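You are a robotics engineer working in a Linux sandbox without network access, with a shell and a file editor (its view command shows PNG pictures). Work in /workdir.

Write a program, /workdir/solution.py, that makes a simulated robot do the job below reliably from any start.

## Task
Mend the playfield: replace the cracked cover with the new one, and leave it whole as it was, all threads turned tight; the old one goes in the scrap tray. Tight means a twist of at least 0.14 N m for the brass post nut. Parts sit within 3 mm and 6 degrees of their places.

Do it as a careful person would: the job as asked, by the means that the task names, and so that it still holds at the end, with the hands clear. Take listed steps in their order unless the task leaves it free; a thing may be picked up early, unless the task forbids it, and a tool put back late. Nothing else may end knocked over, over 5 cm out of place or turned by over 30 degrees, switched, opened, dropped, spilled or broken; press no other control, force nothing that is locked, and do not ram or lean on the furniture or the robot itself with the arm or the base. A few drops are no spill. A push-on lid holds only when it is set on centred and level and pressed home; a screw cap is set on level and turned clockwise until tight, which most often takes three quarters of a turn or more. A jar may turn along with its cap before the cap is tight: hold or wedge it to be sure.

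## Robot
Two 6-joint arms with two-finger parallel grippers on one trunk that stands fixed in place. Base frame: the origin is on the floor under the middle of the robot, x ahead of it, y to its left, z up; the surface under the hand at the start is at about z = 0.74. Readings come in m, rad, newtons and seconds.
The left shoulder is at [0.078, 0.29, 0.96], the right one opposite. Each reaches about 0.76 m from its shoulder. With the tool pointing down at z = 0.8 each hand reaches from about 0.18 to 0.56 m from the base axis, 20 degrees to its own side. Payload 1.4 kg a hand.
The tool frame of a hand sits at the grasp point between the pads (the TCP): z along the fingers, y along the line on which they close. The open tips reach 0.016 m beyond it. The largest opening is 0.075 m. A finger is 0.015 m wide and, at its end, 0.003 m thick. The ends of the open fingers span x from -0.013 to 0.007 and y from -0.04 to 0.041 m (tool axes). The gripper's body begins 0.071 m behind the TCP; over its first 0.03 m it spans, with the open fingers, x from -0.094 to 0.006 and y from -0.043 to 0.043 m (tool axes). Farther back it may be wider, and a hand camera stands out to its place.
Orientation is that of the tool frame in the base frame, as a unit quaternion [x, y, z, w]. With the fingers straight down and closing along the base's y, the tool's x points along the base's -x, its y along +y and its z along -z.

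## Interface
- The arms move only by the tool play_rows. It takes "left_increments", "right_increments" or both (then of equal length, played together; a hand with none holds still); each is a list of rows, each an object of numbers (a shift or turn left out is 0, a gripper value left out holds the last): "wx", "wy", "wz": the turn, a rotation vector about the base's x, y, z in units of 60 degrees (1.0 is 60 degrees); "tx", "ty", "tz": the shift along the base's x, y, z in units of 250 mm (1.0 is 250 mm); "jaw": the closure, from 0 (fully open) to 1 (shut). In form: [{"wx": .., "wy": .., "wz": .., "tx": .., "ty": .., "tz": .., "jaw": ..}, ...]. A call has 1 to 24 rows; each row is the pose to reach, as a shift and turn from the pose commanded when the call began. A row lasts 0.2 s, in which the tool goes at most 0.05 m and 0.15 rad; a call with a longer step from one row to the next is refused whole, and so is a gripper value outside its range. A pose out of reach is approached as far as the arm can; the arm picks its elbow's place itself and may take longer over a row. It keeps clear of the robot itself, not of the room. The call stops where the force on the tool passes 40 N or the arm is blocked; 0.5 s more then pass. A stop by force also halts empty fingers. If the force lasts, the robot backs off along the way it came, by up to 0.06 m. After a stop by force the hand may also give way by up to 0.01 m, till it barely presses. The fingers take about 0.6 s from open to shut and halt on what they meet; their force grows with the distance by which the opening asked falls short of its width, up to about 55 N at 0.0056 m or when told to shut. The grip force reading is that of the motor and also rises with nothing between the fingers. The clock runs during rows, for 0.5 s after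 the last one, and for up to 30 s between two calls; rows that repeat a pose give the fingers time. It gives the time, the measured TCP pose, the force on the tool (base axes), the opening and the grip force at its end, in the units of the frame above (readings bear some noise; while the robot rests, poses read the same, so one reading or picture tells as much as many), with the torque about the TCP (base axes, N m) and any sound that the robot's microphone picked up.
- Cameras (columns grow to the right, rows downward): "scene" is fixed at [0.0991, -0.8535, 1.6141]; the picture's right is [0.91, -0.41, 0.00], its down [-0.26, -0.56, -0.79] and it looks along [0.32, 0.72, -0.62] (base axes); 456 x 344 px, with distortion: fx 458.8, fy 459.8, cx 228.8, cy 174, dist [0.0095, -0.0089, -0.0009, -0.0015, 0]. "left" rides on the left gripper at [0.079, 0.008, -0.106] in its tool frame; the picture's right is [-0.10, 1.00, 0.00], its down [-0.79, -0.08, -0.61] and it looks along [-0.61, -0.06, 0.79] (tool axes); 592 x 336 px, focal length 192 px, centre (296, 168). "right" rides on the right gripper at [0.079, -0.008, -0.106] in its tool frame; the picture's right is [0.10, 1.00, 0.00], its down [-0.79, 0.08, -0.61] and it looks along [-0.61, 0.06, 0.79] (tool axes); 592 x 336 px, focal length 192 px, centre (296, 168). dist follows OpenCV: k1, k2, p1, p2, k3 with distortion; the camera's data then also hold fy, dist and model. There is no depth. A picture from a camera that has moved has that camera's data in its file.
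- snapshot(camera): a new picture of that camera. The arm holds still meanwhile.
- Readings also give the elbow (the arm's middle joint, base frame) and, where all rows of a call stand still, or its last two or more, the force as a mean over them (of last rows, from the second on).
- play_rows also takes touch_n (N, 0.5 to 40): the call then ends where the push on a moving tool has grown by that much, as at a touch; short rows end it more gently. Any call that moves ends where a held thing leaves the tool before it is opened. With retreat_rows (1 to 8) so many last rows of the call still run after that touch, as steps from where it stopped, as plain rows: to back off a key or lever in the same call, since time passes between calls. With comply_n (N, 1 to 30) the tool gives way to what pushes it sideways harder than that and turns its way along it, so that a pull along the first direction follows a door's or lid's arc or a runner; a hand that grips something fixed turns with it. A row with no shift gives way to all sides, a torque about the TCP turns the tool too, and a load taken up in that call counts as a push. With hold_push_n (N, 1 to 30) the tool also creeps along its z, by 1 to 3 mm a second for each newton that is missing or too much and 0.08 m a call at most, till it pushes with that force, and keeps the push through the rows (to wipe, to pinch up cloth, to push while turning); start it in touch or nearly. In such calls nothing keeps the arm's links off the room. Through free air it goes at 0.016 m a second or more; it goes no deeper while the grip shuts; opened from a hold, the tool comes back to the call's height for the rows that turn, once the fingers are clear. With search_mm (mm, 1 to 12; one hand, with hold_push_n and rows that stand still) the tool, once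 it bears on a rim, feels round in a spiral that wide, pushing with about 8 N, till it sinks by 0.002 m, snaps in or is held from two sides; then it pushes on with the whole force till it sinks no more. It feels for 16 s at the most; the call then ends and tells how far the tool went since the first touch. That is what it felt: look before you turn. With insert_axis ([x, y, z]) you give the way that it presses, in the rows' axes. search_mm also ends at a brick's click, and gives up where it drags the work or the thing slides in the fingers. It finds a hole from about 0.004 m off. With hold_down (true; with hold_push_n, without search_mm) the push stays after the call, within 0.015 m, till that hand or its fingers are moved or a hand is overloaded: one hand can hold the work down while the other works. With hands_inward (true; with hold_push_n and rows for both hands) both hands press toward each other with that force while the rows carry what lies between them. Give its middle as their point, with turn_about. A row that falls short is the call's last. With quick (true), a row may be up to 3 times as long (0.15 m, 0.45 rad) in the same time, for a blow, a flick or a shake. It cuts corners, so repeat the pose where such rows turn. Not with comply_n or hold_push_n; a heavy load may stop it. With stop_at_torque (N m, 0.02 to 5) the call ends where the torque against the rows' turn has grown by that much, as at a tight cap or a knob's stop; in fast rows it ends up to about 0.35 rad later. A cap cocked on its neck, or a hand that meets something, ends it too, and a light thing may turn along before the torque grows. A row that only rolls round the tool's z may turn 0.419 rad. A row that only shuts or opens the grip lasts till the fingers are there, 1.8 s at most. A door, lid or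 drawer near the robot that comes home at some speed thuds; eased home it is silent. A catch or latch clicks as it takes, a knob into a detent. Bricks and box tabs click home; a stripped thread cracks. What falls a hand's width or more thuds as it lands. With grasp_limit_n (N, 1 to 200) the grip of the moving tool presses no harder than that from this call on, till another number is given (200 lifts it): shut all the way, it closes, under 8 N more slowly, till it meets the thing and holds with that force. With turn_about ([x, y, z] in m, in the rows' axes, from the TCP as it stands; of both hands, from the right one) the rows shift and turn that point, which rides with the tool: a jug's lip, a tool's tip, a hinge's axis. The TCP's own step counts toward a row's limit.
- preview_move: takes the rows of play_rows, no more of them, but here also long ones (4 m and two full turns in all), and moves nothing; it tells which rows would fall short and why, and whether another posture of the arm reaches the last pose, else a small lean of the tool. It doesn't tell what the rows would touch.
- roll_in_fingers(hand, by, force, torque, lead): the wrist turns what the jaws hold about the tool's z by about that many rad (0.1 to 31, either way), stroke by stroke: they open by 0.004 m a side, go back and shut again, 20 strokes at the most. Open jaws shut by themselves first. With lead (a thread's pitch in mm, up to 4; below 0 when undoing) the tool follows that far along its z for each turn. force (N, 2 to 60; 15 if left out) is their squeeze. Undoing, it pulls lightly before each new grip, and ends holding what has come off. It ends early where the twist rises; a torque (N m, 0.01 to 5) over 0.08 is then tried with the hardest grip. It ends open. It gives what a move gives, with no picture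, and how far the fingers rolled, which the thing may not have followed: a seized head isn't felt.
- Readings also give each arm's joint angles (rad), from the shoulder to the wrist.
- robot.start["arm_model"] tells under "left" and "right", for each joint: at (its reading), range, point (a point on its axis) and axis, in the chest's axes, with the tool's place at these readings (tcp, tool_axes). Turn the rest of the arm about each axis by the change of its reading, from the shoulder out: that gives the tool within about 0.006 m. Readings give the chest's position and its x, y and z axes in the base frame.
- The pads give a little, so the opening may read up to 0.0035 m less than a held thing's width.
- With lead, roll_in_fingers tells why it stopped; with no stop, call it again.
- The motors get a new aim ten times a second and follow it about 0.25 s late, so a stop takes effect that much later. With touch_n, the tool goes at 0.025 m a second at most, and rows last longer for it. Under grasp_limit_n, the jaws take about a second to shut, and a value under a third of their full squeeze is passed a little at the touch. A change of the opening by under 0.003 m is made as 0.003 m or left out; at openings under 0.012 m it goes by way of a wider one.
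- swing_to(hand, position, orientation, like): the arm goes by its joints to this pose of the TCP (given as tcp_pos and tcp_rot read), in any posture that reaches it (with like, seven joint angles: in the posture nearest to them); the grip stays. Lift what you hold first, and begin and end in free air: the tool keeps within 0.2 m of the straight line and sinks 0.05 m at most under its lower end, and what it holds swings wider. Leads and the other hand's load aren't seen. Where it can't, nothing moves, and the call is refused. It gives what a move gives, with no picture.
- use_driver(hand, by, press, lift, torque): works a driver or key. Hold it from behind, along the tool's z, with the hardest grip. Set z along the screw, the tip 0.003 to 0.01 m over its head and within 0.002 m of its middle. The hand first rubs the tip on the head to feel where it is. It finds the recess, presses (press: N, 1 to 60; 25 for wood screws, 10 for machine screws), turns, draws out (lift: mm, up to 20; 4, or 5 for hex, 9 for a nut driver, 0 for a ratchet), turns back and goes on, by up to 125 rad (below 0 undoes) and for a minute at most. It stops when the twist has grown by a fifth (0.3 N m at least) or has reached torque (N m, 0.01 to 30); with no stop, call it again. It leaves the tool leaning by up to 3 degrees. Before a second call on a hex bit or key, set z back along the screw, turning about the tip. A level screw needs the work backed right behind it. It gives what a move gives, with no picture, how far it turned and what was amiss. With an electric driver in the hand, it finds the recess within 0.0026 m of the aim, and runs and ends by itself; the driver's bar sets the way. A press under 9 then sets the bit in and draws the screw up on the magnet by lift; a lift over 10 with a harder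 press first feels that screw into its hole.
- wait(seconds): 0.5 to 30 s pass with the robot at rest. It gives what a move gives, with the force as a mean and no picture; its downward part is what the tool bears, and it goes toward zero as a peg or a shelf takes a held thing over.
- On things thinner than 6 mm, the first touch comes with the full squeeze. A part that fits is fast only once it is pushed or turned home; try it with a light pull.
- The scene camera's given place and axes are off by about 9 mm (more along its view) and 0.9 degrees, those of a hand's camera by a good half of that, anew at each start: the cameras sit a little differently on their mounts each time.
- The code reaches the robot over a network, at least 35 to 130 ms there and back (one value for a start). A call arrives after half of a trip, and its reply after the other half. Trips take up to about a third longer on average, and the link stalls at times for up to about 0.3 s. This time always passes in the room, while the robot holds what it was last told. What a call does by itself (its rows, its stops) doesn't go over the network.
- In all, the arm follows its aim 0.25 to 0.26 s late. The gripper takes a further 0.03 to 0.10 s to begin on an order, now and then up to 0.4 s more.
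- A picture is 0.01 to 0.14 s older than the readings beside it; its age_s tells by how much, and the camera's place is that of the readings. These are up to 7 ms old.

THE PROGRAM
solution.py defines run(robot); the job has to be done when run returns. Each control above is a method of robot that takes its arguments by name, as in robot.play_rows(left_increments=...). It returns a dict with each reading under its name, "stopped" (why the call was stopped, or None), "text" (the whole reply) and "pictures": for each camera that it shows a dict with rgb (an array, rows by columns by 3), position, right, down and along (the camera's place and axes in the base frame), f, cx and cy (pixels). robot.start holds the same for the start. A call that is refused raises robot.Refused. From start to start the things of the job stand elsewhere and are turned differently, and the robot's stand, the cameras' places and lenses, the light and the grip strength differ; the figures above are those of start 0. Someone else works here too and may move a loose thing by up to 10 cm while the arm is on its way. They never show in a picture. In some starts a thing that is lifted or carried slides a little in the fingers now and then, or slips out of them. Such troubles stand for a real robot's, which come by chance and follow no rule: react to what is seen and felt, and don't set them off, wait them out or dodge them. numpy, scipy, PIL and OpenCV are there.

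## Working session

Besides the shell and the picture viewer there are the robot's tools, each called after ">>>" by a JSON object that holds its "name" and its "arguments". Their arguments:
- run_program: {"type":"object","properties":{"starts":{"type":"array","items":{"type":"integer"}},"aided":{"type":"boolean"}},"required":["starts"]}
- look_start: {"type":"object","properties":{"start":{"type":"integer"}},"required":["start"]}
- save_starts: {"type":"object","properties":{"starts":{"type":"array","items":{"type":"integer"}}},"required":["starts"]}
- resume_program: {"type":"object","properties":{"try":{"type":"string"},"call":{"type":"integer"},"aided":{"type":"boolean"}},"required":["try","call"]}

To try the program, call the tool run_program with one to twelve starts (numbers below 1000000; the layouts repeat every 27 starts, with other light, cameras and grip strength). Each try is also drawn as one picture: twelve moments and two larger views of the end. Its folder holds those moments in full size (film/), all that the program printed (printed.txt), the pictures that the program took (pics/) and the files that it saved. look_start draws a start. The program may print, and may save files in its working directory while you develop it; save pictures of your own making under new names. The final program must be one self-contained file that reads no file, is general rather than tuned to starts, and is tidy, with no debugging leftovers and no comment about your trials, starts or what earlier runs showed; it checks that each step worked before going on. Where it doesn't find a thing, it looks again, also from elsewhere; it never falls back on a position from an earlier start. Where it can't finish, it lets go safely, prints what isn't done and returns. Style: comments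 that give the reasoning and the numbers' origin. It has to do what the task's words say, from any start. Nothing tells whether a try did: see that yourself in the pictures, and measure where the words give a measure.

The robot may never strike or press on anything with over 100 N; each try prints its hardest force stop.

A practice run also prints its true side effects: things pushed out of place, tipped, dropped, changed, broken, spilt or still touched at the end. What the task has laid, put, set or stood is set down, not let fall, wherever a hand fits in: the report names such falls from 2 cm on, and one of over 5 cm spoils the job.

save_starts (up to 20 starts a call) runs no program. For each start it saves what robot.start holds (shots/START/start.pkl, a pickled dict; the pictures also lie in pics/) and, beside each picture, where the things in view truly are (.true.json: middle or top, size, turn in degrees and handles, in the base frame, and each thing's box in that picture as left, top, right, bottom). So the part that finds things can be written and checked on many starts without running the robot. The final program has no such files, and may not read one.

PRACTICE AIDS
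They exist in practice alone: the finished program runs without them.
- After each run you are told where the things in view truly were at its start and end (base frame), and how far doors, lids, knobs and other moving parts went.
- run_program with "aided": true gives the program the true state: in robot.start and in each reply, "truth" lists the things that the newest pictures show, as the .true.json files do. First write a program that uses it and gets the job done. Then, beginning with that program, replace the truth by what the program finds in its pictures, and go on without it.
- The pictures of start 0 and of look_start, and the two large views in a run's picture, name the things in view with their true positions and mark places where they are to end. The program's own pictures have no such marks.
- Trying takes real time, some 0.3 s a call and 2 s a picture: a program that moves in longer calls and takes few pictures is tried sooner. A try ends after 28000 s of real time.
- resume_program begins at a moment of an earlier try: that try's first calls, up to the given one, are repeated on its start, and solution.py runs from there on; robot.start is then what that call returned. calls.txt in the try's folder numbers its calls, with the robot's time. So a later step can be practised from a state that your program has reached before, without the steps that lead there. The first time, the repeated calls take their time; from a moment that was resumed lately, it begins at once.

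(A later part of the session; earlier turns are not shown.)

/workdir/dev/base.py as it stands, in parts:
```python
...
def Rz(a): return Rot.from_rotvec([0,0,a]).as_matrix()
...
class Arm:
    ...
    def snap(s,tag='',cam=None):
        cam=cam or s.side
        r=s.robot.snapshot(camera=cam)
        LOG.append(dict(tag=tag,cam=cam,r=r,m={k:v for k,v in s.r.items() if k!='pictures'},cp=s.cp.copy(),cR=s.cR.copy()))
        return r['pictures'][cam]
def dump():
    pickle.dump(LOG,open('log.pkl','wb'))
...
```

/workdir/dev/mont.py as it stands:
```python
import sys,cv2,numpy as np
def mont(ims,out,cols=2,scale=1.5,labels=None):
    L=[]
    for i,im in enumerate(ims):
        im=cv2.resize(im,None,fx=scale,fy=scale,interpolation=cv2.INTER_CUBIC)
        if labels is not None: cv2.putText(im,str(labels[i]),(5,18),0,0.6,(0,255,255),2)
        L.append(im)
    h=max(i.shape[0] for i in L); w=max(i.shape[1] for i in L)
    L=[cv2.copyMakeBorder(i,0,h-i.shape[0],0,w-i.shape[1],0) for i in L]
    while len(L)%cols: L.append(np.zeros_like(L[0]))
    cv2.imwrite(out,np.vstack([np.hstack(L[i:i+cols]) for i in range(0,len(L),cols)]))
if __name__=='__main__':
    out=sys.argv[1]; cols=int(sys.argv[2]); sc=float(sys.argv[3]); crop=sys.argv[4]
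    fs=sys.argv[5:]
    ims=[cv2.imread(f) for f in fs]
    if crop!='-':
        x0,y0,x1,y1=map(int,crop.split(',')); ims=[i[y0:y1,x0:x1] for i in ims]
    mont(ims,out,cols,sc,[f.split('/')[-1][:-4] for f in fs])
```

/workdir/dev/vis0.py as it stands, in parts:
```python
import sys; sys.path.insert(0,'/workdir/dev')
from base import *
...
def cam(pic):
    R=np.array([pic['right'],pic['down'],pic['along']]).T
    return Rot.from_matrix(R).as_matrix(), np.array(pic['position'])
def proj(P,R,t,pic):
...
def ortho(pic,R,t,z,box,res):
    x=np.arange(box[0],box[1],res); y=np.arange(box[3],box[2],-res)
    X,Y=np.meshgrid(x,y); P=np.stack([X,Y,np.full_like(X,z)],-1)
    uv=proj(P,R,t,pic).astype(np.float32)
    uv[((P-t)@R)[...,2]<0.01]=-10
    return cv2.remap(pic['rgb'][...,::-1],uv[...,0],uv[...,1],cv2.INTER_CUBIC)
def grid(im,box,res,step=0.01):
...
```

View /workdir/v/a.png

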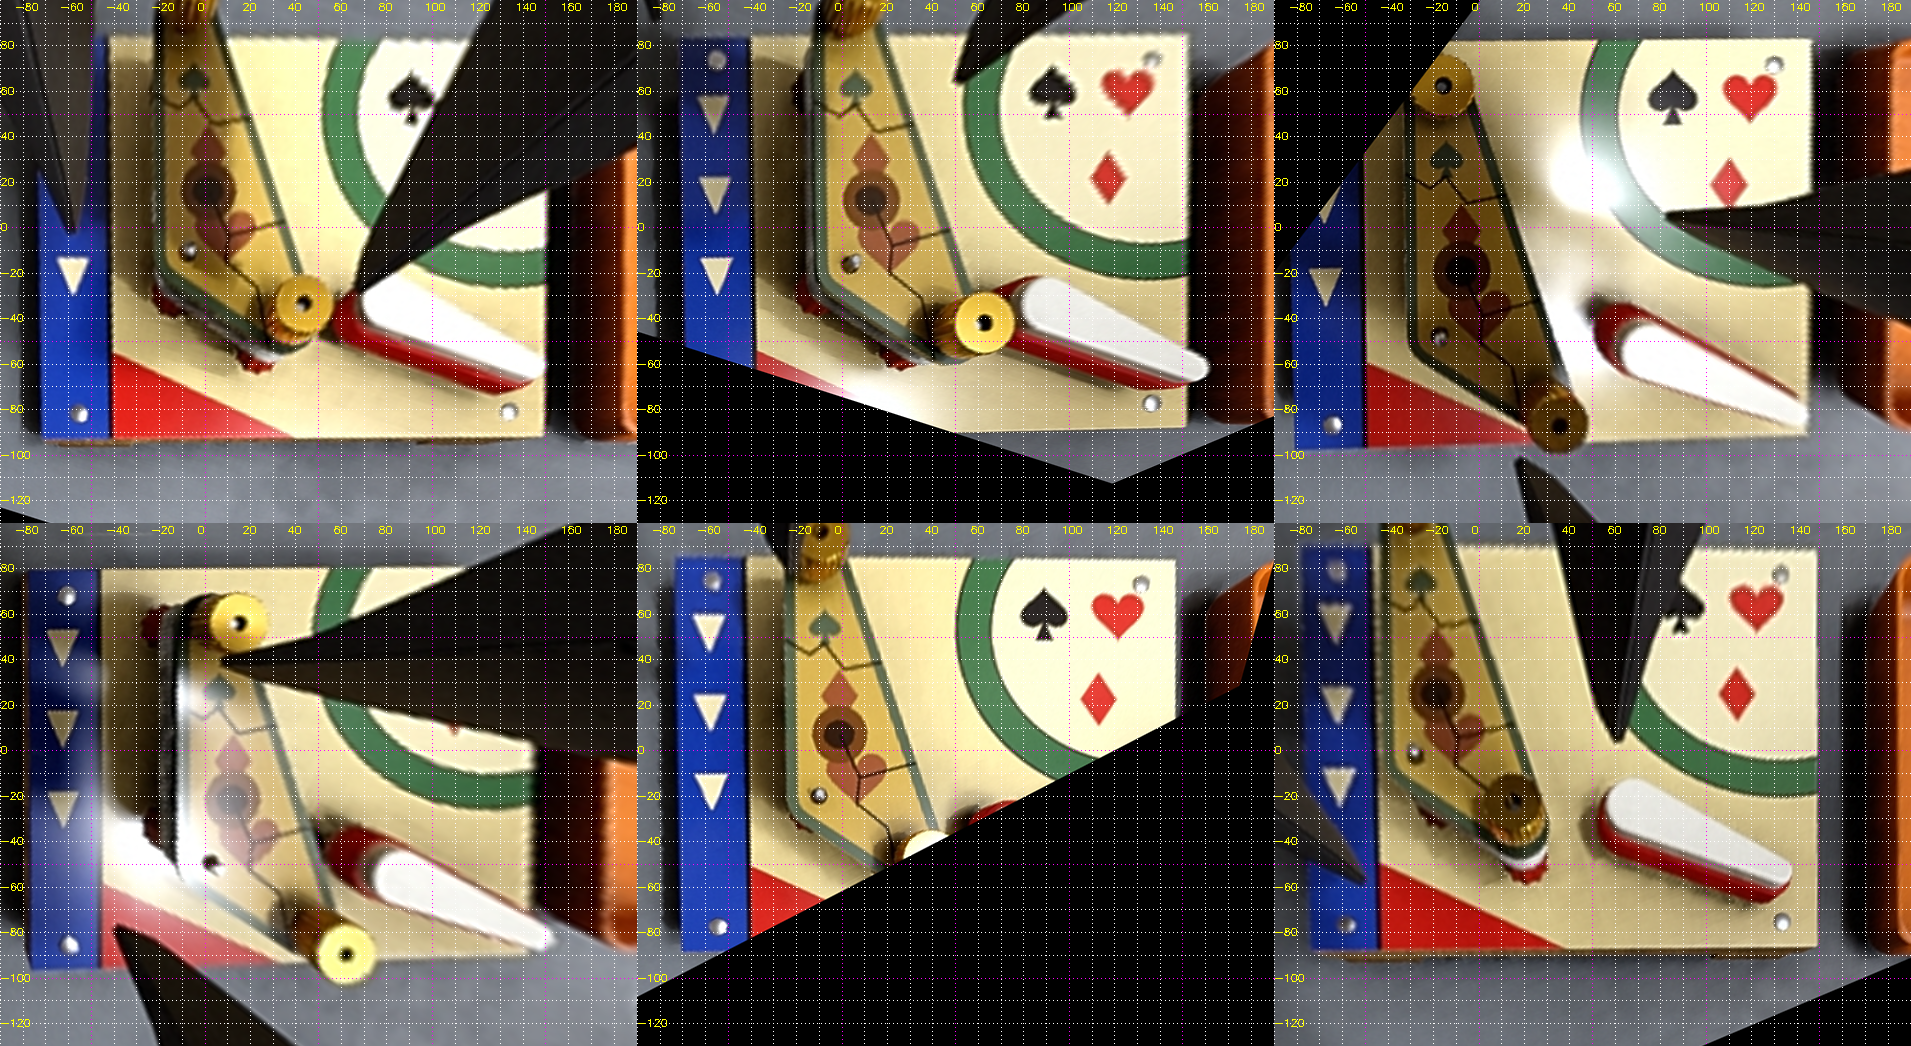

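```bash
cd /workdir; cat > dev/track.py <<'EOF'
import numpy as np, cv2
from scipy.spatial.transform import Rotation as Rot

def rot(v): return cv2.Rodrigues(np.asarray(v,float).reshape(3))[0]
def rotvec(R): return Rot.from_matrix(R).as_rotvec()
def frame(R=None,p=(0,0,0)):
    T=np.eye(4); T[:3,3]=p
    if R is not None: T[:3,:3]=R
    return T
def inv(T): return frame(T[:3,:3].T,-T[:3,:3].T@T[:3,3])
def apply(T,P): return np.asarray(P,float)@T[:3,:3].T+T[:3,3]

COLOUR=dict(cream=(225,205,140),ivory=(250,245,205),blue=(25,55,165),red=(200,35,35),green=(55,115,70),black=(35,33,35),
            table=(105,110,120),wood=(150,110,60),white=(230,230,230),brass=(190,140,30),orange=(220,100,20))
OPP=np.array([[.2,.2,.2],[1,-1,0],[.5,.5,-1]],np.float32)
def tone(rgb): return np.log(np.maximum(np.asarray(rgb,np.float32),0)+20)@OPP.T

class Edges:
    def __init__(s): s.P=np.zeros((0,3)); s.N=np.zeros((0,3)); s.step=np.zeros((0,3)); s.tag=np.zeros(0,'U8')
    def add(s,P,N,a,b,tag=''):
        s.P=np.vstack([s.P,P]); s.N=np.vstack([s.N,N])
        s.step=np.vstack([s.step,np.tile(tone(COLOUR[b])-tone(COLOUR[a]),(len(P),1))]); s.tag=np.r_[s.tag,[tag]*len(P)]
    def line(s,p,q,left,right,z=0,n=None,trim=0.0015,tag=''):
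        p=np.array([*p,z],float); q=np.array([*q,z],float); L=np.linalg.norm(q-p); d=(q-p)/L
        n=n or max(2,int(round(L/0.003)))
        s.add(p+np.linspace(trim,L-trim,n)[:,None]*d,np.tile([d[1],-d[0],0],(n,1)),left,right,tag)
    def arc(s,c,r,a0,a1,inside,outside,z=0,n=None,tag=''):
        n=n or max(3,int(round(np.radians(a1-a0)*r/0.003)))
        a=np.radians(a0+(a1-a0)*(np.arange(n)+.5)/n); N=np.c_[np.cos(a),np.sin(a),0*a]
        s.add(np.array([*c,z])+r*N,N,inside,outside,tag)
    def poly(s,pts,inside,outside,z=0,n=None,trim=0.002,tag=''):
        for p,q in zip(pts,list(pts[1:])+[pts[0]]): s.line(p,q,inside,outside,z,n,trim,tag)

class View:
    def __init__(s,pic):
        s.rgb=pic['rgb'].astype(np.float32); s.f=np.array([pic['f'],pic.get('fy',pic['f'])]); s.c=np.array([pic['cx'],pic['cy']])-0.5
        s.T=frame(Rot.from_matrix(np.array([pic['right'],pic['down'],pic['along']]).T).as_matrix(),pic['position'])
        s.blocked=np.zeros(s.rgb.shape[:2],np.uint8)
    def pixel(s,C): return C[...,:2]/np.maximum(C[...,2:],1e-3)*s.f+s.c
    def at(s,uv):
        uv=uv.astype(np.float32); return cv2.remap(s.rgb,uv[...,0],uv[...,1],cv2.INTER_LINEAR,borderMode=cv2.BORDER_REPLICATE)

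def profiles(view,T,E,reach,keep=None,solids=()):
    """T: model->camera."""
    C=apply(T,E.P); uv=view.pixel(C); H,W=view.blocked.shape
    ok=(C[:,2]>0.02)&(uv[:,0]>3)&(uv[:,0]<W-4)&(uv[:,1]>3)&(uv[:,1]<H-4)
    if keep is not None: ok&=keep
    mask=view.blocked.copy()
    for S in solids:
        S=S[S[:,2]>0.005]
        if len(S)>2: cv2.fillConvexPoly(mask,cv2.convexHull(np.clip(view.pixel(S),-3000,3000).astype(np.int32)),1)
    i=np.flatnonzero(ok); i=i[mask[uv[i,1].round().astype(int),uv[i,0].round().astype(int)]==0]
    if len(i)<4: return None
    uv=uv[i]
    out=view.pixel(apply(T,E.P[i]+1e-4*E.N[i]))-uv
    tan=view.pixel(apply(T,E.P[i]+1e-4*np.cross([0,0,1],E.N[i])))-uv
    tan/=np.linalg.norm(tan,axis=1)[:,None]+1e-12
    n=np.c_[tan[:,1],-tan[:,0]]; n*=np.sign((n*out).sum(1))[:,None]
    s=np.arange(-2*reach-4,2*reach+5)*0.5
    pts=uv[:,None]+s[None,:,None]*n[:,None]
    I=(view.at(pts)*2+view.at(pts+0.8*tan[:,None])+view.at(pts-0.8*tan[:,None]))/4
    a=(I[:,:-8]+I[:,1:-7])/2; b=(I[:,8:]+I[:,7:-1])/2
    d=tone(b)-tone(a); e=E.step[i][:,None]
    size=np.linalg.norm(d,axis=2); want=np.linalg.norm(e,axis=2)
    cos=(d*e).sum(2)/(size*want+1e-6)
    match=np.clip((cos-0.6)/0.3,0,1)*np.clip(size/want/0.5,0,1)
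    u=b-a; u/=np.linalg.norm(u,axis=2,keepdims=True)+1e-6
    G=(I[:,2:]-I[:,:-2])
    g0=(G[:,3:-3]*u).sum(2); gm=(G[:,2:-4]*u).sum(2); gp=(G[:,4:-2]*u).sum(2)
    peak=(g0>=gm)&(g0>gp)&(g0>3)
    sub=np.clip(0.5*(gm-gp)/np.minimum(gm-2*g0+gp,-1e-3),-.5,.5)
    return dict(i=i,uv=uv,n=n,s=s[4:-4][None]+0.5*sub,score=match*peak,match=match)

def fit(view,T,E,reaches=(8,4,2),keep=None,solids=lambda T:(),prior=None,sig=(0.01,0.05),slide=True):
    T0=T.copy() if prior is None else prior; T=T.copy(); info=None
    for k,reach in enumerate(reaches):
        m=profiles(view,T,E,reach,keep(T) if keep else None,solids(T))
        if m is None: return None
        centre=np.zeros(len(m['i']))
        if k==0 and slide:
            g=np.arange(-reach,reach+0.1,1.0); D=np.stack(np.meshgrid(g,g),-1).reshape(-1,2)
            S=cv2.dilate(m['score'].astype(np.float32),np.ones((1,5),np.uint8)); S=cv2.blur(S,(3,1))
            j=np.clip(np.round((D@m['n'].T+reach)*2).astype(int),0,S.shape[1]-1)
            centre=m['n']@D[S[np.arange(len(S))[None],j].sum(1).argmax()]
        w=m['score']*np.exp(-0.5*((m['s']-centre[:,None])/(0.6*reach))**2)
        j=w.argmax(1); r=np.arange(len(j)); good=m['score'][r,j]>0.25
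        if good.sum()<8: return None
        i=m['i'][good]; n=m['n'][good]; x=m['uv'][good]+m['s'][r,j][good,None]*n; w0=m['score'][r,j][good]
        for it in range(6):
            C=apply(T,E.P[i]); res=((x-view.pixel(C))*n).sum(1)
            nf=n*view.f/C[:,2:]; gC=np.c_[nf,-(nf*C[:,:2]).sum(1)/C[:,2]]
            J=np.c_[gC,np.cross(C,gC)]
            dev=res-centre[good] if it==0 else res
            c=max(1.0,reach*(0.7 if it<3 else 0.4))
            w=w0*np.clip(1-(dev/c)**2,0,1)**2/0.5**2
            D=T0@inv(T); e=np.r_[D[:3,3],rotvec(D[:3,:3])]; Pw=np.diag(1/np.repeat(sig,3)**2)
            Hs=J.T@(J*w[:,None])+Pw; d=np.linalg.solve(Hs,J.T@(w*res)+Pw@e)
            T=frame(rot(d[3:]),d[:3])@T
        inl=np.abs(res)<1.0
        info=dict(T=T,n=int(inl.sum()),share=inl.sum()/len(m['i']),rms=float(np.sqrt(np.mean(res[inl]**2))) if inl.any() else 9,cov=np.linalg.inv(Hs),i=i[inl],x=x[inl],nrm=n[inl],seen=m['i'])
    return info

def draw(view,T,E,info=None,scale=3):
    im=cv2.resize(view.rgb[...,::-1].astype(np.uint8),None,fx=scale,fy=scale,interpolation=cv2.INTER_CUBIC)
    uv=(view.pixel(apply(T,E.P))+0.5)*scale-0.5
    for k,p in enumerate(uv):
        col=(255,0,255) if info is None else (0,255,0) if k in info['i'] else (0,0,255) if k in info['seen'] else (255,255,0)
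        if abs(p).max()<5000: cv2.circle(im,(int(p[0]*4),int(p[1]*4)),5,col,-1,cv2.LINE_AA,2)
    return im
def prism(pts,r,z0,z1):
    a=np.arange(12)*np.pi/6
    ring=np.concatenate([np.array(p)+r*np.c_[np.cos(a),np.sin(a)] for p in pts])
    return np.vstack([np.c_[ring,np.full(len(ring),z)] for z in (z0,z1)])
EOF
cat > /tmp/t.py <<'EOF'
import sys; sys.path.insert(0,'/workdir/dev')
from vis0 import *
from track import *
log=pickle.load(open('runs/005_start0/log.pkl','rb'))
m=1e-3
E=Edges(); hx,hy=.110,.0875
E.line((-.079,hy),(.014,hy),'table','cream'); E.line((.036,hy),(hx,hy),'table','ivory'); E.line((hx,hy),(hx,0),'table','ivory'); E.line((hx,-.025),(hx,-hy),'table','cream')
E.line((hx,-hy),(.01,-hy),'table','cream'); E.line((-.005,-hy),(-.079,-hy),'table','red')
E.line((-hx,-hy),(-hx,hy),'table','blue')
E.line((-.079,-.05),(-.079,hy),'blue','cream'); E.line((-.08,-hy),(-.08,-.052),'blue','red')
E.line((-.079,-.052),(.002,-hy),'cream','red')
E.arc((.090,.054),.076,157,282,'green','cream'); E.arc((.090,.054),.061,150,285,'ivory','green')
for y in (.062,.027,-.008): E.poly([(-.102,y),(-.095,y-.016),(-.088,y)],'cream','blue')
E.poly([(.075,.038),(.0675,.027),(.075,.016),(.0825,.027)],'red','ivory')
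A,B,C=(-.0555,.058),(-.0205,-.05),(-.0555,-.026)
KICK=prism([A,B,C],.014,0,.036); NA=prism([A],.011,.03,.05); NB=prism([B],.011,.03,.05); FL=np.vstack([prism([(.028,-.036)],.014,0,.018),prism([(.09,-.06)],.008,0,.018)])
sol=lambda T:[apply(T,S) for S in (KICK,NA,NB,FL)]
TW=frame(Rz(np.radians(-78)),[0.494,0.056,0.762])@frame(None,[.038,-.004,0])
ims=[];acc=[];out=[]
box=(-0.12,0.12,-0.1,0.1); res=0.0002
for k in range(20):
    pic=log[k]['r']['pictures']['left']; v=View(pic); T=inv(v.T)@TW
    f=fit(v,T,E,(16,8,4,2,2),solids=sol)
    if f is None: print(k,'none'); continue
    D=v.T@f['T']@inv(TW); Tc=TW@inv(f['T'])
    print(k,f['n'],round(f['share'],2),round(f['rms'],2),(Tc[:3,3]-v.T[:3,3])*1e3,np.degrees(rotvec(Tc[:3,:3]@v.T[:3,:3].T)))
    ims.append(draw(v,f['T'],E,f,2)[:450,200:950])
    if f['n']>120:
        Ti=inv(f['T']); o=ortho(pic,Ti[:3,:3],Ti[:3,3],0,box,res).astype(np.float32)
        mask=(v.rgb.max(2)<45).astype(np.uint8); mask=cv2.morphologyEx(mask,cv2.MORPH_OPEN,np.ones((9,9)));mask=cv2.dilate(mask,np.ones((7,7)))
        for S in sol(f['T']): cv2.fillConvexPoly(mask,cv2.convexHull(np.clip(v.pixel(S),-3000,3000).astype(np.int32)),1)
        mk=ortho(dict(pic,rgb=np.repeat((255-255*mask)[...,None],3,2).astype(np.uint8)),Ti[:3,:3],Ti[:3,3],0,box,res)[...,0]>250
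        o[~mk]=np.nan; acc.append(o)
mont(ims[:6],'v/a.png',3,0.85)
O=np.nan_to_num(np.nanmedian(acc,0)).astype(np.uint8); cv2.imwrite('v/b.png',grid(O,box,res))
EOF
python3 /tmp/t.py
```

```text
0 244 0.53 0.39 [-1.001   0.7916 -4.4041] [ 0.0641 -0.9148 -0.3379]
1 246 0.54 0.39 [-1.0752  4.9734 -7.431 ] [-1.0474 -1.6358 -0.6566]
2 252 0.64 0.42 [3.5622 4.19   1.438 ] [ 0.1131  1.0355 -1.3197]
3 173 0.61 0.39 [-3.9046  4.8263 -6.3081] [ 0.0301 -1.9731 -1.3822]
4 155 0.56 0.32 [ 0.7091  5.2242 -5.6831] [-0.277  -1.5209 -1.9649]
5 141 0.64 0.33 [  0.9137 -10.0618  -9.65  ] [ 2.5669 -1.7284  1.3943]
6 117 0.54 0.35 [ 6.0684  6.0587 -4.1728] [ 0.4172 -0.8683 -1.4047]
7 156 0.66 0.4 [  0.4608 -12.1643 -13.3511] [ 1.8529 -2.4194  0.9101]
8 178 0.5 0.29 [18.1226 -3.521  -8.884 ] [-1.7579  3.5411 -0.6405]
9 270 0.59 0.46 [11.8284 -2.9269 -3.0279] [-0.5981  1.2483 -1.5011]
10 280 0.61 0.4 [9.1772 1.6678 0.0073] [-0.3919  1.0726 -1.3688]
11 211 0.65 0.33 [-6.6701  4.2162 -5.0599] [-1.0019 -1.7701 -0.7431]
12 127 0.69 0.27 [-4.9547  4.7487  2.9626] [-2.1715 -0.1876 -0.9573]
13 211 0.73 0.3 [-10.0971   3.1763   1.5847] [-1.7994 -1.1091 -0.9709]
14 243 0.56 0.43 [-4.1219  6.0352 -4.4142] [-1.7234 -0.3363 -0.3327]
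15 256 0.59 0.4 [-6.7482  1.0793  2.1397] [ 0.3421 -1.7769 -0.0893]
16 208 0.55 0.43 [-6.145   1.7951  0.8681] [ 0.1088 -2.1072 -0.0248]
17 151 0.49 0.41 [-5.9384  3.9862  0.9398] [-0.3347 -1.7962  0.3736]
18 161 0.56 0.39 [-5.2458  6.5319  1.0162] [-0.7486 -1.6265  0.4782]
19 68 0.65 0.26 [-3.0495 13.755   2.627 ] [-3.3113 -0.2293 -1.1549]/tmp/t.py:35: RuntimeWarning: All-NaN slice encountered
  O=np.nan_to_num(np.nanmedian(acc,0)).astype(np.uint8); cv2.imwrite('v/b.png',grid(O,box,res))
```

View /workdir/v/b.png

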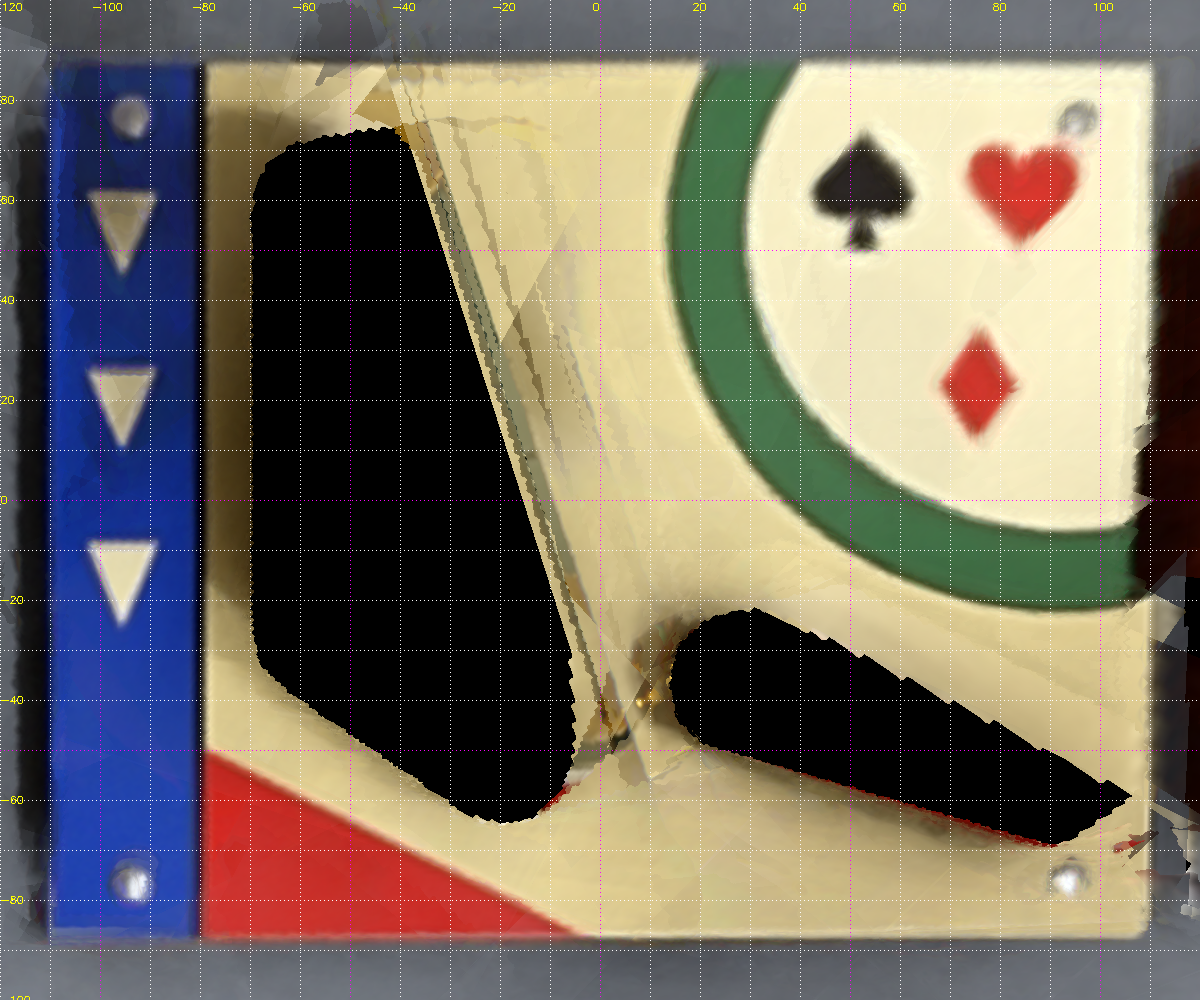

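```bash
cd /workdir; cat > /tmp/t.py <<'EOF'
import sys; sys.path.insert(0,'/workdir/dev')
from vis0 import *
from track import *
log=pickle.load(open('runs/005_start0/log.pkl','rb'))
A,B,C=np.array([(-.0175,.054),(.0175,-.054),(-.0175,-.03)])
def rounded(E,pts,r,a,b,z=0,tag=''):
    n=len(pts); nr=[]
    for k in range(n):
        d=pts[(k+1)%n]-pts[k]; d=d/np.linalg.norm(d); nr.append(np.array([d[1],-d[0]]))
    for k in range(n):
        E.line(pts[k]+r*nr[k],pts[(k+1)%n]+r*nr[k],a,b,z,tag=tag)
        a0=np.degrees(np.arctan2(*nr[k-1][::-1])); a1=np.degrees(np.arctan2(*nr[k][::-1])); a1=a0+(a1-a0)%360
        E.arc(pts[k],r,a0,a1,a,b,z,tag=tag)
E=Edges(); rounded(E,[A,C,B],.0085,'white','blue')
TW=frame(Rz(np.radians(-79)),[0.388,0.198,0.757])
ims=[];acc=[]
box=(-0.04,0.04,-0.075,0.075); res=0.00015
for k in (15,16,17,18,19,20,21):
    pic=log[k]['r']['pictures']['left']; v=View(pic); T=inv(v.T)@TW
    f=fit(v,T,E,(20,8,4,2,2))
    print(k,f['n'],round(f['share'],2),round(f['rms'],2))
    Ti=inv(f['T']); o=ortho(pic,Ti[:3,:3],Ti[:3,3],0,box,res)
    if k in (16,17,20): ims.append(grid(o,box,res))
mont(ims,'v/a.png',3,1)
EOF
python3 /tmp/t.py
```

```text
15 95 0.97 0.26
16 91 0.93 0.23
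17 80 0.95 0.21
18 67 1.0 0.14
19 62 0.91 0.08
20 88 0.93 0.16
21 91 0.93 0.32
```

View /workdir/v/a.png

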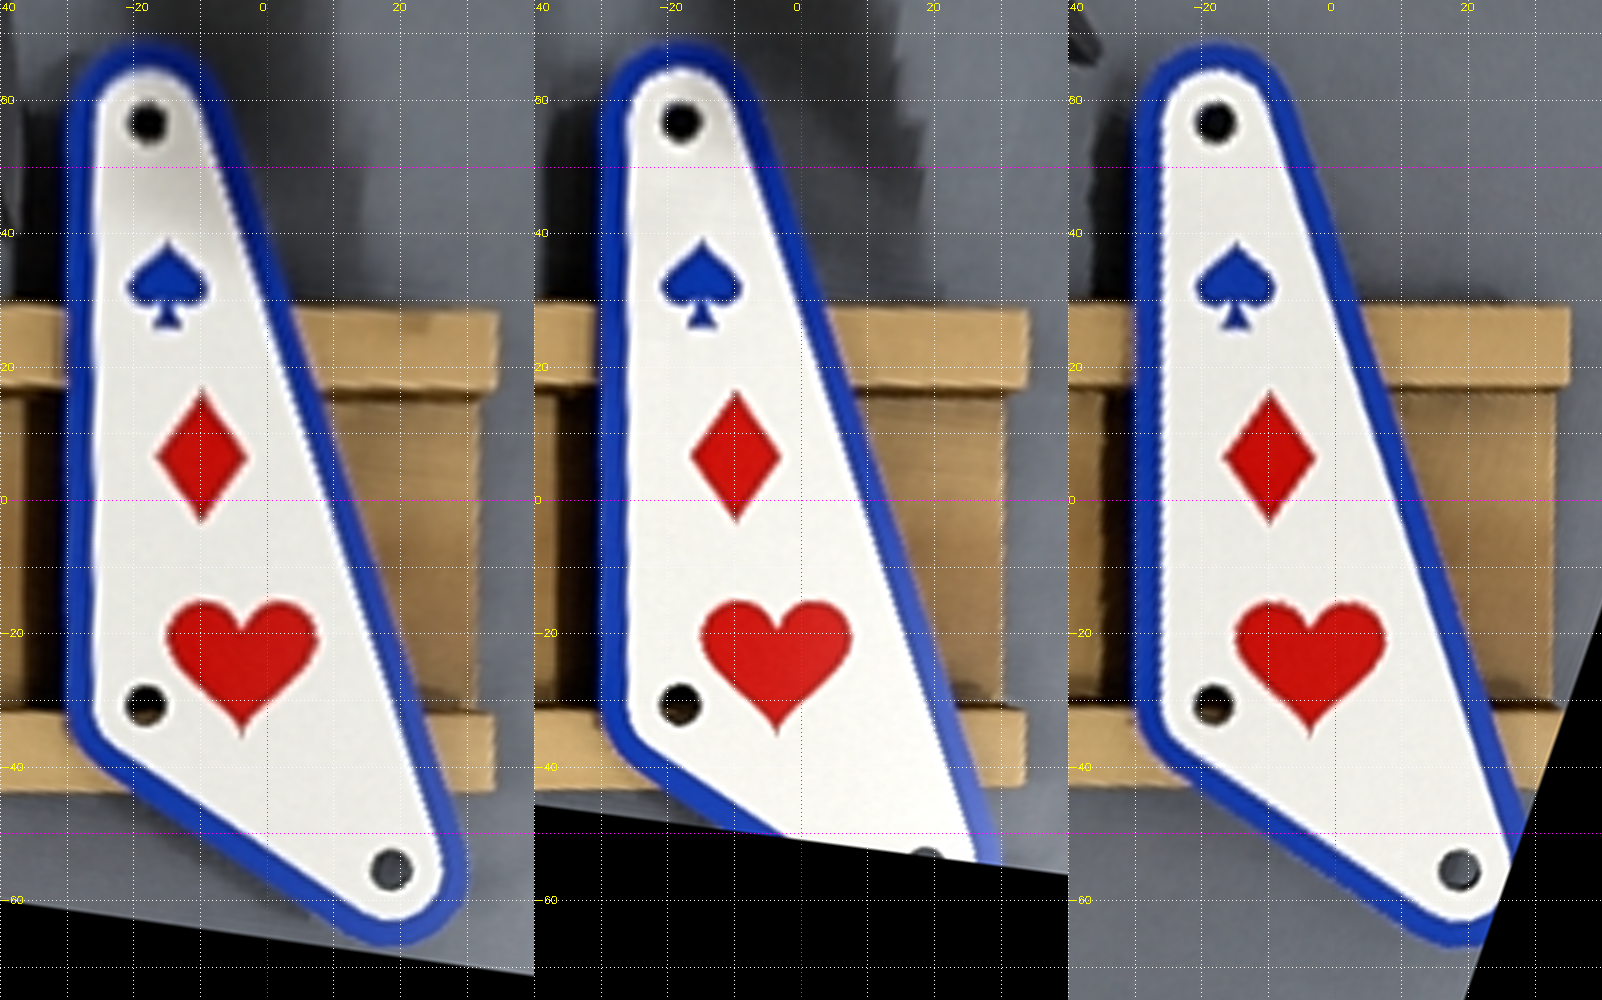

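```bash
cd /workdir; cat > dev/models0.py <<'EOF'
from track import *
def rounded(E,pts,r,a,b,z=0,tag='',ns=(26,13,36),na=(7,3,6)):
    n=len(pts); nr=[]
    for k in range(n):
        d=pts[(k+1)%n]-pts[k]; d=d/np.linalg.norm(d); nr.append(np.array([d[1],-d[0]]))
    for k in range(n):
        E.line(pts[k]+r*nr[k],pts[(k+1)%n]+r*nr[k],a,b,z,tag=tag,n=ns[k])
        a0=np.degrees(np.arctan2(*nr[k-1][::-1])); a1=np.degrees(np.arctan2(*nr[k][::-1])); a1=a0+(a1-a0)%360
        E.arc(pts[k],r,a0,a1,a,b,z,tag=tag,n=na[k])
def heart(E,c,sx,sy,a,b,ts=(0.75,0.95,1.15,1.35,1.55,1.75,1.92,2.08,2.24,2.4)):
    t=np.r_[ts,-np.array(ts)]
    f=lambda t:np.c_[16*np.sin(t)**3*sx,(13*np.cos(t)-5*np.cos(2*t)-2*np.cos(3*t)-np.cos(4*t))*sy,0*t]
    d=f(t+1e-3)-f(t); N=np.c_[-d[:,1],d[:,0],0*t]*np.sign(sy); N/=np.linalg.norm(N,axis=1)[:,None]
    E.add(f(t)+[*c,0],N,a,b,'heart')
def diamond(E,x,y,w,h,a,b): E.poly([(x,y+h),(x-w,y),(x,y-h),(x+w,y)],a,b,n=3,trim=0.003,tag='dia')
FP=dict(hy=87.5,yb=-87.5,bx=-79.3,rx=-79.3,ry=-50,rx2=-3,cx=90,cy=54,ro=76.3,ri=60.7,tx=-95.5,ty=62,tp=35,tw=7,th=17,dx=75.5,dy=23.5,dw=7.7,dh=11,
        hx=84.5,hyy=63.5,hs=.7,hs2=.7,sx=52.5,sy=63,ss=.63,ss2=.63,Ax=-55.5,Ay=58,Bx=-19.5,By=-50,nz=48,nr=10,ns=0.0)
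def field(p):
    p={k:v*1e-3 for k,v in p.items()}; g=type('g',(),p); E=Edges(); hx=.110; hy=g.hy; yb=g.yb
    for out,tag in (('table','far'),('wood','near')):
        for a,b,col,n in [((-hx,hy),(-.081,hy),'blue',8),((-.079,hy),(.02,hy),'cream',30),((.041,hy),(hx,hy),'ivory',22),((hx,hy),(hx,-.002),'ivory',28),((hx,-.021),(hx,yb),'cream',20),
                    ((hx,yb),(.002,yb),'cream',34),((-.009,yb),(-.079,yb),'red',22),((-.081,yb),(-hx,yb),'blue',8),((-hx,yb),(-hx,hy),'blue',50)]:
            if tag=='near' and col in('cream','ivory'): continue
            E.line(b,a,col,out,n=n,tag=tag)
    E.line((g.bx,-.048),(g.bx,hy),'blue','cream',n=44,tag='band')
    E.line((-.0793,g.ry),(g.rx2,-.0875),'cream','red',n=24,trim=.005,tag='red')
    E.arc((g.cx,g.cy),g.ro,157,282,'green','cream',n=55,tag='ro'); E.arc((g.cx,g.cy),g.ri,150,286,'ivory','green',n=48,tag='ri')
    for k in range(3):
        y=g.ty-k*g.tp; E.poly([(g.tx-g.tw,y),(g.tx,y-g.th),(g.tx+g.tw,y)],'cream','blue',n=4,trim=.003,tag='tri')
    diamond(E,g.dx,g.dy,g.dw,g.dh,'red','ivory')
    heart(E,(g.hx,g.hyy),g.hs,g.hs2,'red','ivory'); heart(E,(g.sx,g.sy),g.ss,-g.ss2,'black','ivory',ts=(1.15,1.35,1.55,1.75,1.92,2.08,2.24,2.4))
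    for c in ((g.Ax,g.Ay),(g.Bx,g.By)): E.arc(c,.0023+g.ns,0,360,'black','brass',z=g.nz,n=8,tag='bore')
    return E
CP=dict(Cx=-18,Cy=-30,ri=7.5,hr=3,hx=-3.6,hy=-22.5,hs=.68,hs2=.68,dx=-9.5,dy=6,dw=6.7,dh=9.6,sx=-14.5,sy=31,ss=.37,ss2=.33,ox=0,oy=0)
def cover(p):
    p={k:v*1e-3 for k,v in p.items()}; g=type('g',(),p); E=Edges()
    H=np.array([(-.018,.054),(g.Cx,g.Cy),(.018,-.054)])
    rounded(E,H+[g.ox,g.oy],g.ri,'white','blue',tag='in')
    for h in H: E.arc(h,g.hr,0,360,'black','white',n=8,tag='hole')
    heart(E,(g.hx,g.hy),g.hs,g.hs2,'red','white'); diamond(E,g.dx,g.dy,g.dw,g.dh,'red','white')
    heart(E,(g.sx,g.sy),g.ss,-g.ss2,'blue','white',ts=(1.3,1.65,2.0,2.3))
    return E
A,B,C=(-.0555,.058),(-.0195,-.05),(-.0555,-.026)
KICK=prism([A,B,C],.0135,0,.036); NA=prism([A],.011,.03,.05); NB=prism([B],.011,.03,.05); FL=np.vstack([prism([(.028,-.036)],.014,0,.018),prism([(.09,-.06)],.008,0,.018)])
def sol(T): return [apply(T,S) for S in (KICK,NA,NB,FL)]
def keepf(E):
    def k(T):
        c=inv(T)[:3,3]; d=c-E.P; face=(d*E.N).sum(1)/np.linalg.norm(d,axis=1)
        return ~(((E.tag=='far')&(face>0))|((E.tag=='near')&(face<0.2)))
    return k
EOF
cat > /tmp/ba.py <<'EOF'
import sys; sys.path.insert(0,'/workdir/dev')
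from vis0 import *
from models0 import *
import models0 as M
log=pickle.load(open('runs/005_start0/log.pkl','rb'))+pickle.load(open('runs/004_start0/log.pkl','rb'))[:14]
views=[View(e['r']['pictures']['left']) for e in log]
def ba(build,P,TW,isfield,fixed=(),rounds=6,minn=100):
    P=dict(P); keys=[k for k in P if k not in fixed]; Ts={}
    for rd in range(rounds):
        E=build(P); dE=[(build(dict(P,**{k:P[k]+0.01})).P-E.P)/0.01 for k in keys]
        Hh=np.eye(len(keys))*1e-2; b=np.zeros(len(keys)); st=[]; tg={}
        for k,v in enumerate(views):
            kw=dict(keep=keepf(E),solids=sol) if isfield else {}
            f=fit(v,Ts.get(k,inv(v.T)@TW),E,(4,2,2) if k in Ts else (16,8,4,2,2),**kw)
            if f is None or f['n']<minn: continue
            T=Ts[k]=f['T']; i,x,n=f['i'],f['x'],f['nrm']
            if isfield:
                Eb=Edges(); s=E.tag=='bore'; Eb.P,Eb.N,Eb.step,Eb.tag=E.P[s],E.N[s],E.step[s],E.tag[s]
                m=profiles(v,T,Eb,4)
                if m is not None:
                    j=m['score'].argmax(1); r=np.arange(len(j)); g=m['score'][r,j]>0.5
                    i=np.r_[i,np.flatnonzero(s)[m['i'][g]]]; x=np.r_[x,m['uv'][g]+m['s'][r,j][g,None]*m['n'][g]]; n=np.r_[n,m['n'][g]]
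            Cc=apply(T,E.P[i]); res=((x-v.pixel(Cc))*n).sum(1)
            nf=n*v.f/Cc[:,2:]; gC=np.c_[nf,-(nf*Cc[:,:2]).sum(1)/Cc[:,2]]; J=np.c_[gC,np.cross(Cc,gC)]
            Jp=np.array([((d[i]@T[:3,:3].T)*gC).sum(1) for d in dE]).T
            w=1/(1+(res/np.where(E.tag[i]=='bore',2/(rd+1),0.3))**2); sw=np.sqrt(w)[:,None]
            J*=sw; Jp*=sw; rs=res*sw[:,0]; Q=np.linalg.qr(J)[0]
            Jp-=Q@(Q.T@Jp); Hh+=Jp.T@Jp; b+=Jp.T@rs; st.append(f['rms'])
            for t,rr in zip(E.tag[i],res): tg.setdefault(str(t),[]).append(rr)
        d=np.linalg.solve(Hh,b)
        for k,x in zip(keys,d): P[k]+=x
        print(rd,len(st),np.mean(st),{t:(len(r),round(np.mean(r),2).item(),round(np.std(r),2).item()) for t,r in tg.items()} if rd==rounds-1 else '')
    print({k:round(float(v),2) for k,v in P.items()}); print('sd',dict(zip(keys,np.round(0.25*np.sqrt(np.diag(np.linalg.inv(Hh))),2).tolist())))
    return P,Ts
TW=frame(Rz(np.radians(-78)),[0.494,0.056,0.762])@frame(None,[.038,-.004,0])
P,Ts=ba(field,FP,TW,True,fixed=('hy','rx','nr'),rounds=10)
Pc,Tc=ba(cover,CP,frame(Rz(np.radians(-79)),[0.388,0.198,0.757]),False,minn=60)
pickle.dump((P,Ts,Pc,Tc),open('/tmp/ba.pkl','wb'))
for k in Tc:
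    if k in Ts:
        D=inv(Ts[k])@Tc[k]; print(k,D[:3,3]*1e3,np.degrees(rotvec(D[:3,:3])))
EOF
python3 /tmp/ba.py
```

```text
0 33 0.36441281739526205 
1 33 0.3241069157710376 
2 33 0.2929741491578701 
3 33 0.2665860458499505 
4 33 0.2535006466054142 
5 33 0.24753487857569514 
6 33 0.24034278011235624 
7 33 0.23179064400477645 
8 33 0.22767552070248276 
9 33 0.22730693361375545 {'far': (2500, 0.0, 0.18), 'band': (989, -0.0, 0.11), 'red': (446, -0.01, 0.16), 'ro': (1112, 0.0, 0.36), 'ri': (973, -0.03, 0.36), 'tri': (791, 0.02, 0.16), 'heart': (904, -0.01, 0.17), 'bore': (179, -0.07, 0.8), 'dia': (278, -0.0, 0.17), 'near': (456, 0.01, 0.21)}
{'hy': 87.5, 'yb': -82.6, 'bx': -79.25, 'rx': -79.3, 'ry': -45.47, 'rx2': 9.86, 'cx': 86.25, 'cy': 57.82, 'ro': 74.79, 'ri': 58.45, 'tx': -95.84, 'ty': 62.74, 'tp': 34.24, 'tw': 7.05, 'th': 16.43, 'dx': 74.95, 'dy': 26.15, 'dw': 7.97, 'dh': 11.86, 'hx': 83.77, 'hyy': 63.66, 'hs': 0.71, 'hs2': 0.72, 'sx': 50.76, 'sy': 65.05, 'ss': 0.64, 'ss2': 0.61, 'Ax': -52.84, 'Ay': 62.86, 'Bx': -16.77, 'By': -45.86, 'nz': 44.99, 'nr': 10.0, 'ns': 0.27}
sd {'yb': 0.04, 'bx': 0.02, 'ry': 0.05, 'rx2': 0.13, 'cx': 0.08, 'cy': 0.06, 'ro': 0.07, 'ri': 0.07, 'tx': 0.02, 'ty': 0.04, 'tp': 0.02, 'tw': 0.03, 'th': 0.07, 'dx': 0.04, 'dy': 0.05, 'dw': 0.06, 'dh': 0.09, 'hx': 0.04, 'hyy': 0.04, 'hs': 0.0, 'hs2': 0.0, 'sx': 0.03, 'sy': 0.04, 'ss': 0.0, 'ss2': 0.0, 'Ax': 0.05, 'Ay': 0.08, 'Bx': 0.08, 'By': 0.08, 'nz': 0.08, 'ns': 0.02}
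0 28 0.2898640490883075 
1 28 0.14924825232073272 
2 28 0.1437326105444341 
3 28 0.14296350492332596 
4 28 0.14235486396795877 
5 28 0.1425219091595824 {'in': (2199, -0.0, 0.13), 'hole': (580, -0.03, 0.21), 'heart': (731, -0.02, 0.15), 'dia': (320, -0.01, 0.12)}
{'Cx': -17.95, 'Cy': -30.06, 'ri': 7.67, 'hr': 2.84, 'hx': -4.01, 'hy': -23.0, 'hs': 0.68, 'hs2': 0.67, 'dx': -9.99, 'dy': 6.02, 'dw': 6.71, 'dh': 9.51, 'sx': -15.04, 'sy': 31.71, 'ss': 0.35, 'ss2': 0.34, 'ox': -0.01, 'oy': 0.15}
sd {'Cx': 0.04, 'Cy': 0.04, 'ri': 0.01, 'hr': 0.01, 'hx': 0.03, 'hy': 0.03, 'hs': 0.0, 'hs2': 0.0, 'dx': 0.03, 'dy': 0.04, 'dw': 0.04, 'dh': 0.06, 'sx': 0.03, 'sy': 0.04, 'ss': 0.0, 'ss2': 0.0, 'ox': 0.02, 'oy': 0.02}
0 [-195.39    -67.6111   -6.1072] [-0.4792 -0.1022 -0.0562]
9 [-196.5397  -66.5851   -6.5135] [-0.5126  0.3572 -0.4893]
11 [-195.8494  -67.0759   -7.3559] [ 0.2829  0.632  -0.4414]
12 [-195.811   -66.949    -6.3295] [-0.1694  1.0295 -0.5946]
13 [-195.738   -67.1214   -6.6497] [-0.3258  0.5819 -0.3261]
14 [-195.9194  -67.2241   -7.5311] [ 0.1902  0.6989 -0.6129]
15 [-196.2124  -66.9949   -7.4332] [ 0.0947 -0.216  -0.5245]
16 [-195.9481  -66.7971   -8.069 ] [-0.0119  0.6146 -0.5083]
17 [-195.9971  -66.9446   -7.9059] [-0.0088 -0.0672 -0.5135]
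18 [-197.5254  -67.5311   -6.0085] [ 0.0789 -0.5198 -0.4573]
25 [-199.3107  -68.7652   -3.9841] [-0.641   0.2638 -0.8261]
26 [-195.496   -66.5618   -7.003 ] [-0.6036 -0.4932 -0.4697]
27 [-195.6362  -66.2867   -8.6123] [ 0.0259 -0.0582 -0.4597]
28 [-195.6186  -67.4158   -6.8936] [-0.1032  0.0091 -0.2584]
29 [-195.8369  -66.9268   -7.9328] [ 0.0012 -0.0584 -0.3933]
30 [-195.7933  -66.5492   -8.1454] [ 0.0462 -0.427  -0.3894]
34 [-195.9187  -67.0335   -7.7381] [ 0.2775  0.8272 -0.5251]
35 [-195.4046  -67.2877   -6.3459] [-0.4707  0.9957 -0.3992]
36 [-196.1216  -67.261    -7.3049] [ 0.8318 -1.6059 -0.4186]
37 [-195.3859  -66.4811   -8.6479] [ 0.498  -0.6982 -0.4834]
38 [-194.5069  -65.0503   -9.2995] [ 0.2462 -0.402  -0.7037]
```

```bash
cd /workdir; python3 - <<'EOF'
s=open('dev/models0.py').read()
a=s.index('FP=dict'); b=s.index('def field')
s=s[:a]+'''FP=dict(hy=85,yb=-85,bx=-79.25,ry=-50,rx2=-1,cx=86.25,cy=55.3,ro=74.8,ri=58.5,eo=0,ei=0,cx2=86.25,cy2=55.3,tx=-95.84,ty=60.24,tp=34.24,tw=7.05,th=16.43,dx=74.95,dy=23.65,dw=7.97,dh=11.86,
        hx=83.77,hyy=61.16,hs=.71,hs2=.72,sx=50.76,sy=62.55,ss=.64,ss2=.61,Ax=-52.8,Ay=60.3,Bx=-16.8,By=-48.3,nz=45.5,ns=0.27)
'''+s[b:]
s=s.replace("(g.rx2,-.0875)","(g.rx2,-.085)")
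s=s.replace("E.arc((g.cx,g.cy),g.ro,157,282,'green','cream',n=55,tag='ro'); E.arc((g.cx,g.cy),g.ri,150,286,'ivory','green',n=48,tag='ri')",
"E.arc((g.cx,g.cy),g.ro,159,286,'green','cream',n=55,tag='ro'); E.P[-55:,1]+=E.N[-55:,1]*g.eo; E.arc((g.cx2,g.cy2),g.ri,153,290,'ivory','green',n=48,tag='ri'); E.P[-48:,1]+=E.N[-48:,1]*g.ei")
s=s.replace("A,B,C=(-.0555,.058),(-.0195,-.05),(-.0555,-.026)","A,B,C=(-.0528,.060),(-.0168,-.048),(-.0528,-.024)")
s=s.replace("((hx,yb),(.002,yb),'cream',34),((-.009,yb),(-.079,yb),'red',22)","((hx,yb),(.006,yb),'cream',34),((-.005,yb),(-.079,yb),'red',22)")
open('dev/models0.py','w').write(s)
s=open('/tmp/ba.py').read()
s=s.replace("0.762])@frame(None,[.038,-.004,0])","0.764])@frame(None,[.035,-.006,0])").replace("fixed=('hy','rx','nr')","fixed=('hy',)")
s=s[:s.index("Pc,Tc=ba")]+'''
pickle.dump((P,Ts),open('/tmp/ba.pkl','wb'))
E=field(P); acc=[]; box=(-0.115,0.115,-0.09,0.09); res=0.0002
for k,T in Ts.items():
    v=views[k]; pic=log[k]['r']['pictures']['left']
    Ti=inv(T); o=ortho(pic,Ti[:3,:3],Ti[:3,3],0,box,res).astype(np.float32)
    mask=(v.rgb.max(2)<45).astype(np.uint8); mask=cv2.morphologyEx(mask,cv2.MORPH_OPEN,np.ones((9,9)));mask=cv2.dilate(mask,np.ones((7,7)))
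    for S in sol(T): cv2.fillConvexPoly(mask,cv2.convexHull(np.clip(v.pixel(S),-3000,3000).astype(np.int32)),1)
    mk=ortho(dict(pic,rgb=np.repeat((255-255*mask)[...,None],3,2).astype(np.uint8)),Ti[:3,:3],Ti[:3,3],0,box,res)[...,0]>250
    o[~mk]=np.nan; acc.append(o)
O=np.nan_to_num(np.nanmedian(acc,0)).astype(np.uint8)
for p in E.P[E.P[:,2]==0]: cv2.circle(O,(int((p[0]-box[0])/res),int((box[3]-p[1])/res)),1,(255,0,255),-1)
cv2.imwrite('v/b.png',O)
'''
open('/tmp/ba.py','w').write(s)
EOF
python3 /tmp/ba.py 2>/dev/null | tail -3
```

```text
9 33 0.15025072282309782 {'far': (2465, 0.0, 0.17), 'band': (991, -0.01, 0.12), 'red': (520, -0.01, 0.15), 'ro': (1143, 0.01, 0.11), 'ri': (1033, -0.01, 0.14), 'tri': (790, 0.01, 0.15), 'heart': (888, -0.02, 0.16), 'bore': (184, -0.06, 0.58), 'dia': (275, -0.01, 0.15), 'near': (451, 0.01, 0.21)}
{'hy': 85.0, 'yb': -84.9, 'bx': -79.28, 'ry': -47.73, 'rx2': -0.36, 'cx': 93.6, 'cy': 53.71, 'ro': 82.47, 'ri': 66.28, 'eo': -8.24, 'ei': -8.37, 'cx2': 93.73, 'cy2': 53.72, 'tx': -95.86, 'ty': 60.28, 'tp': 34.16, 'tw': 7.04, 'th': 16.39, 'dx': 74.96, 'dy': 23.86, 'dw': 8.0, 'dh': 11.86, 'hx': 83.7, 'hyy': 61.25, 'hs': 0.71, 'hs2': 0.72, 'sx': 50.63, 'sy': 62.65, 'ss': 0.64, 'ss2': 0.61, 'Ax': -52.99, 'Ay': 60.37, 'Bx': -16.9, 'By': -48.12, 'nz': 45.13, 'ns': 0.27}
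sd {'yb': 0.04, 'bx': 0.02, 'ry': 0.05, 'rx2': 0.11, 'cx': 0.09, 'cy': 0.06, 'ro': 0.1, 'ri': 0.1, 'eo': 0.12, 'ei': 0.12, 'cx2': 0.09, 'cy2': 0.05, 'tx': 0.02, 'ty': 0.04, 'tp': 0.02, 'tw': 0.03, 'th': 0.07, 'dx': 0.04, 'dy': 0.05, 'dw': 0.06, 'dh': 0.09, 'hx': 0.04, 'hyy': 0.04, 'hs': 0.0, 'hs2': 0.0, 'sx': 0.03, 'sy': 0.03, 'ss': 0.0, 'ss2': 0.0, 'Ax': 0.05, 'Ay': 0.07, 'Bx': 0.07, 'By': 0.07, 'nz': 0.07, 'ns': 0.02}
```

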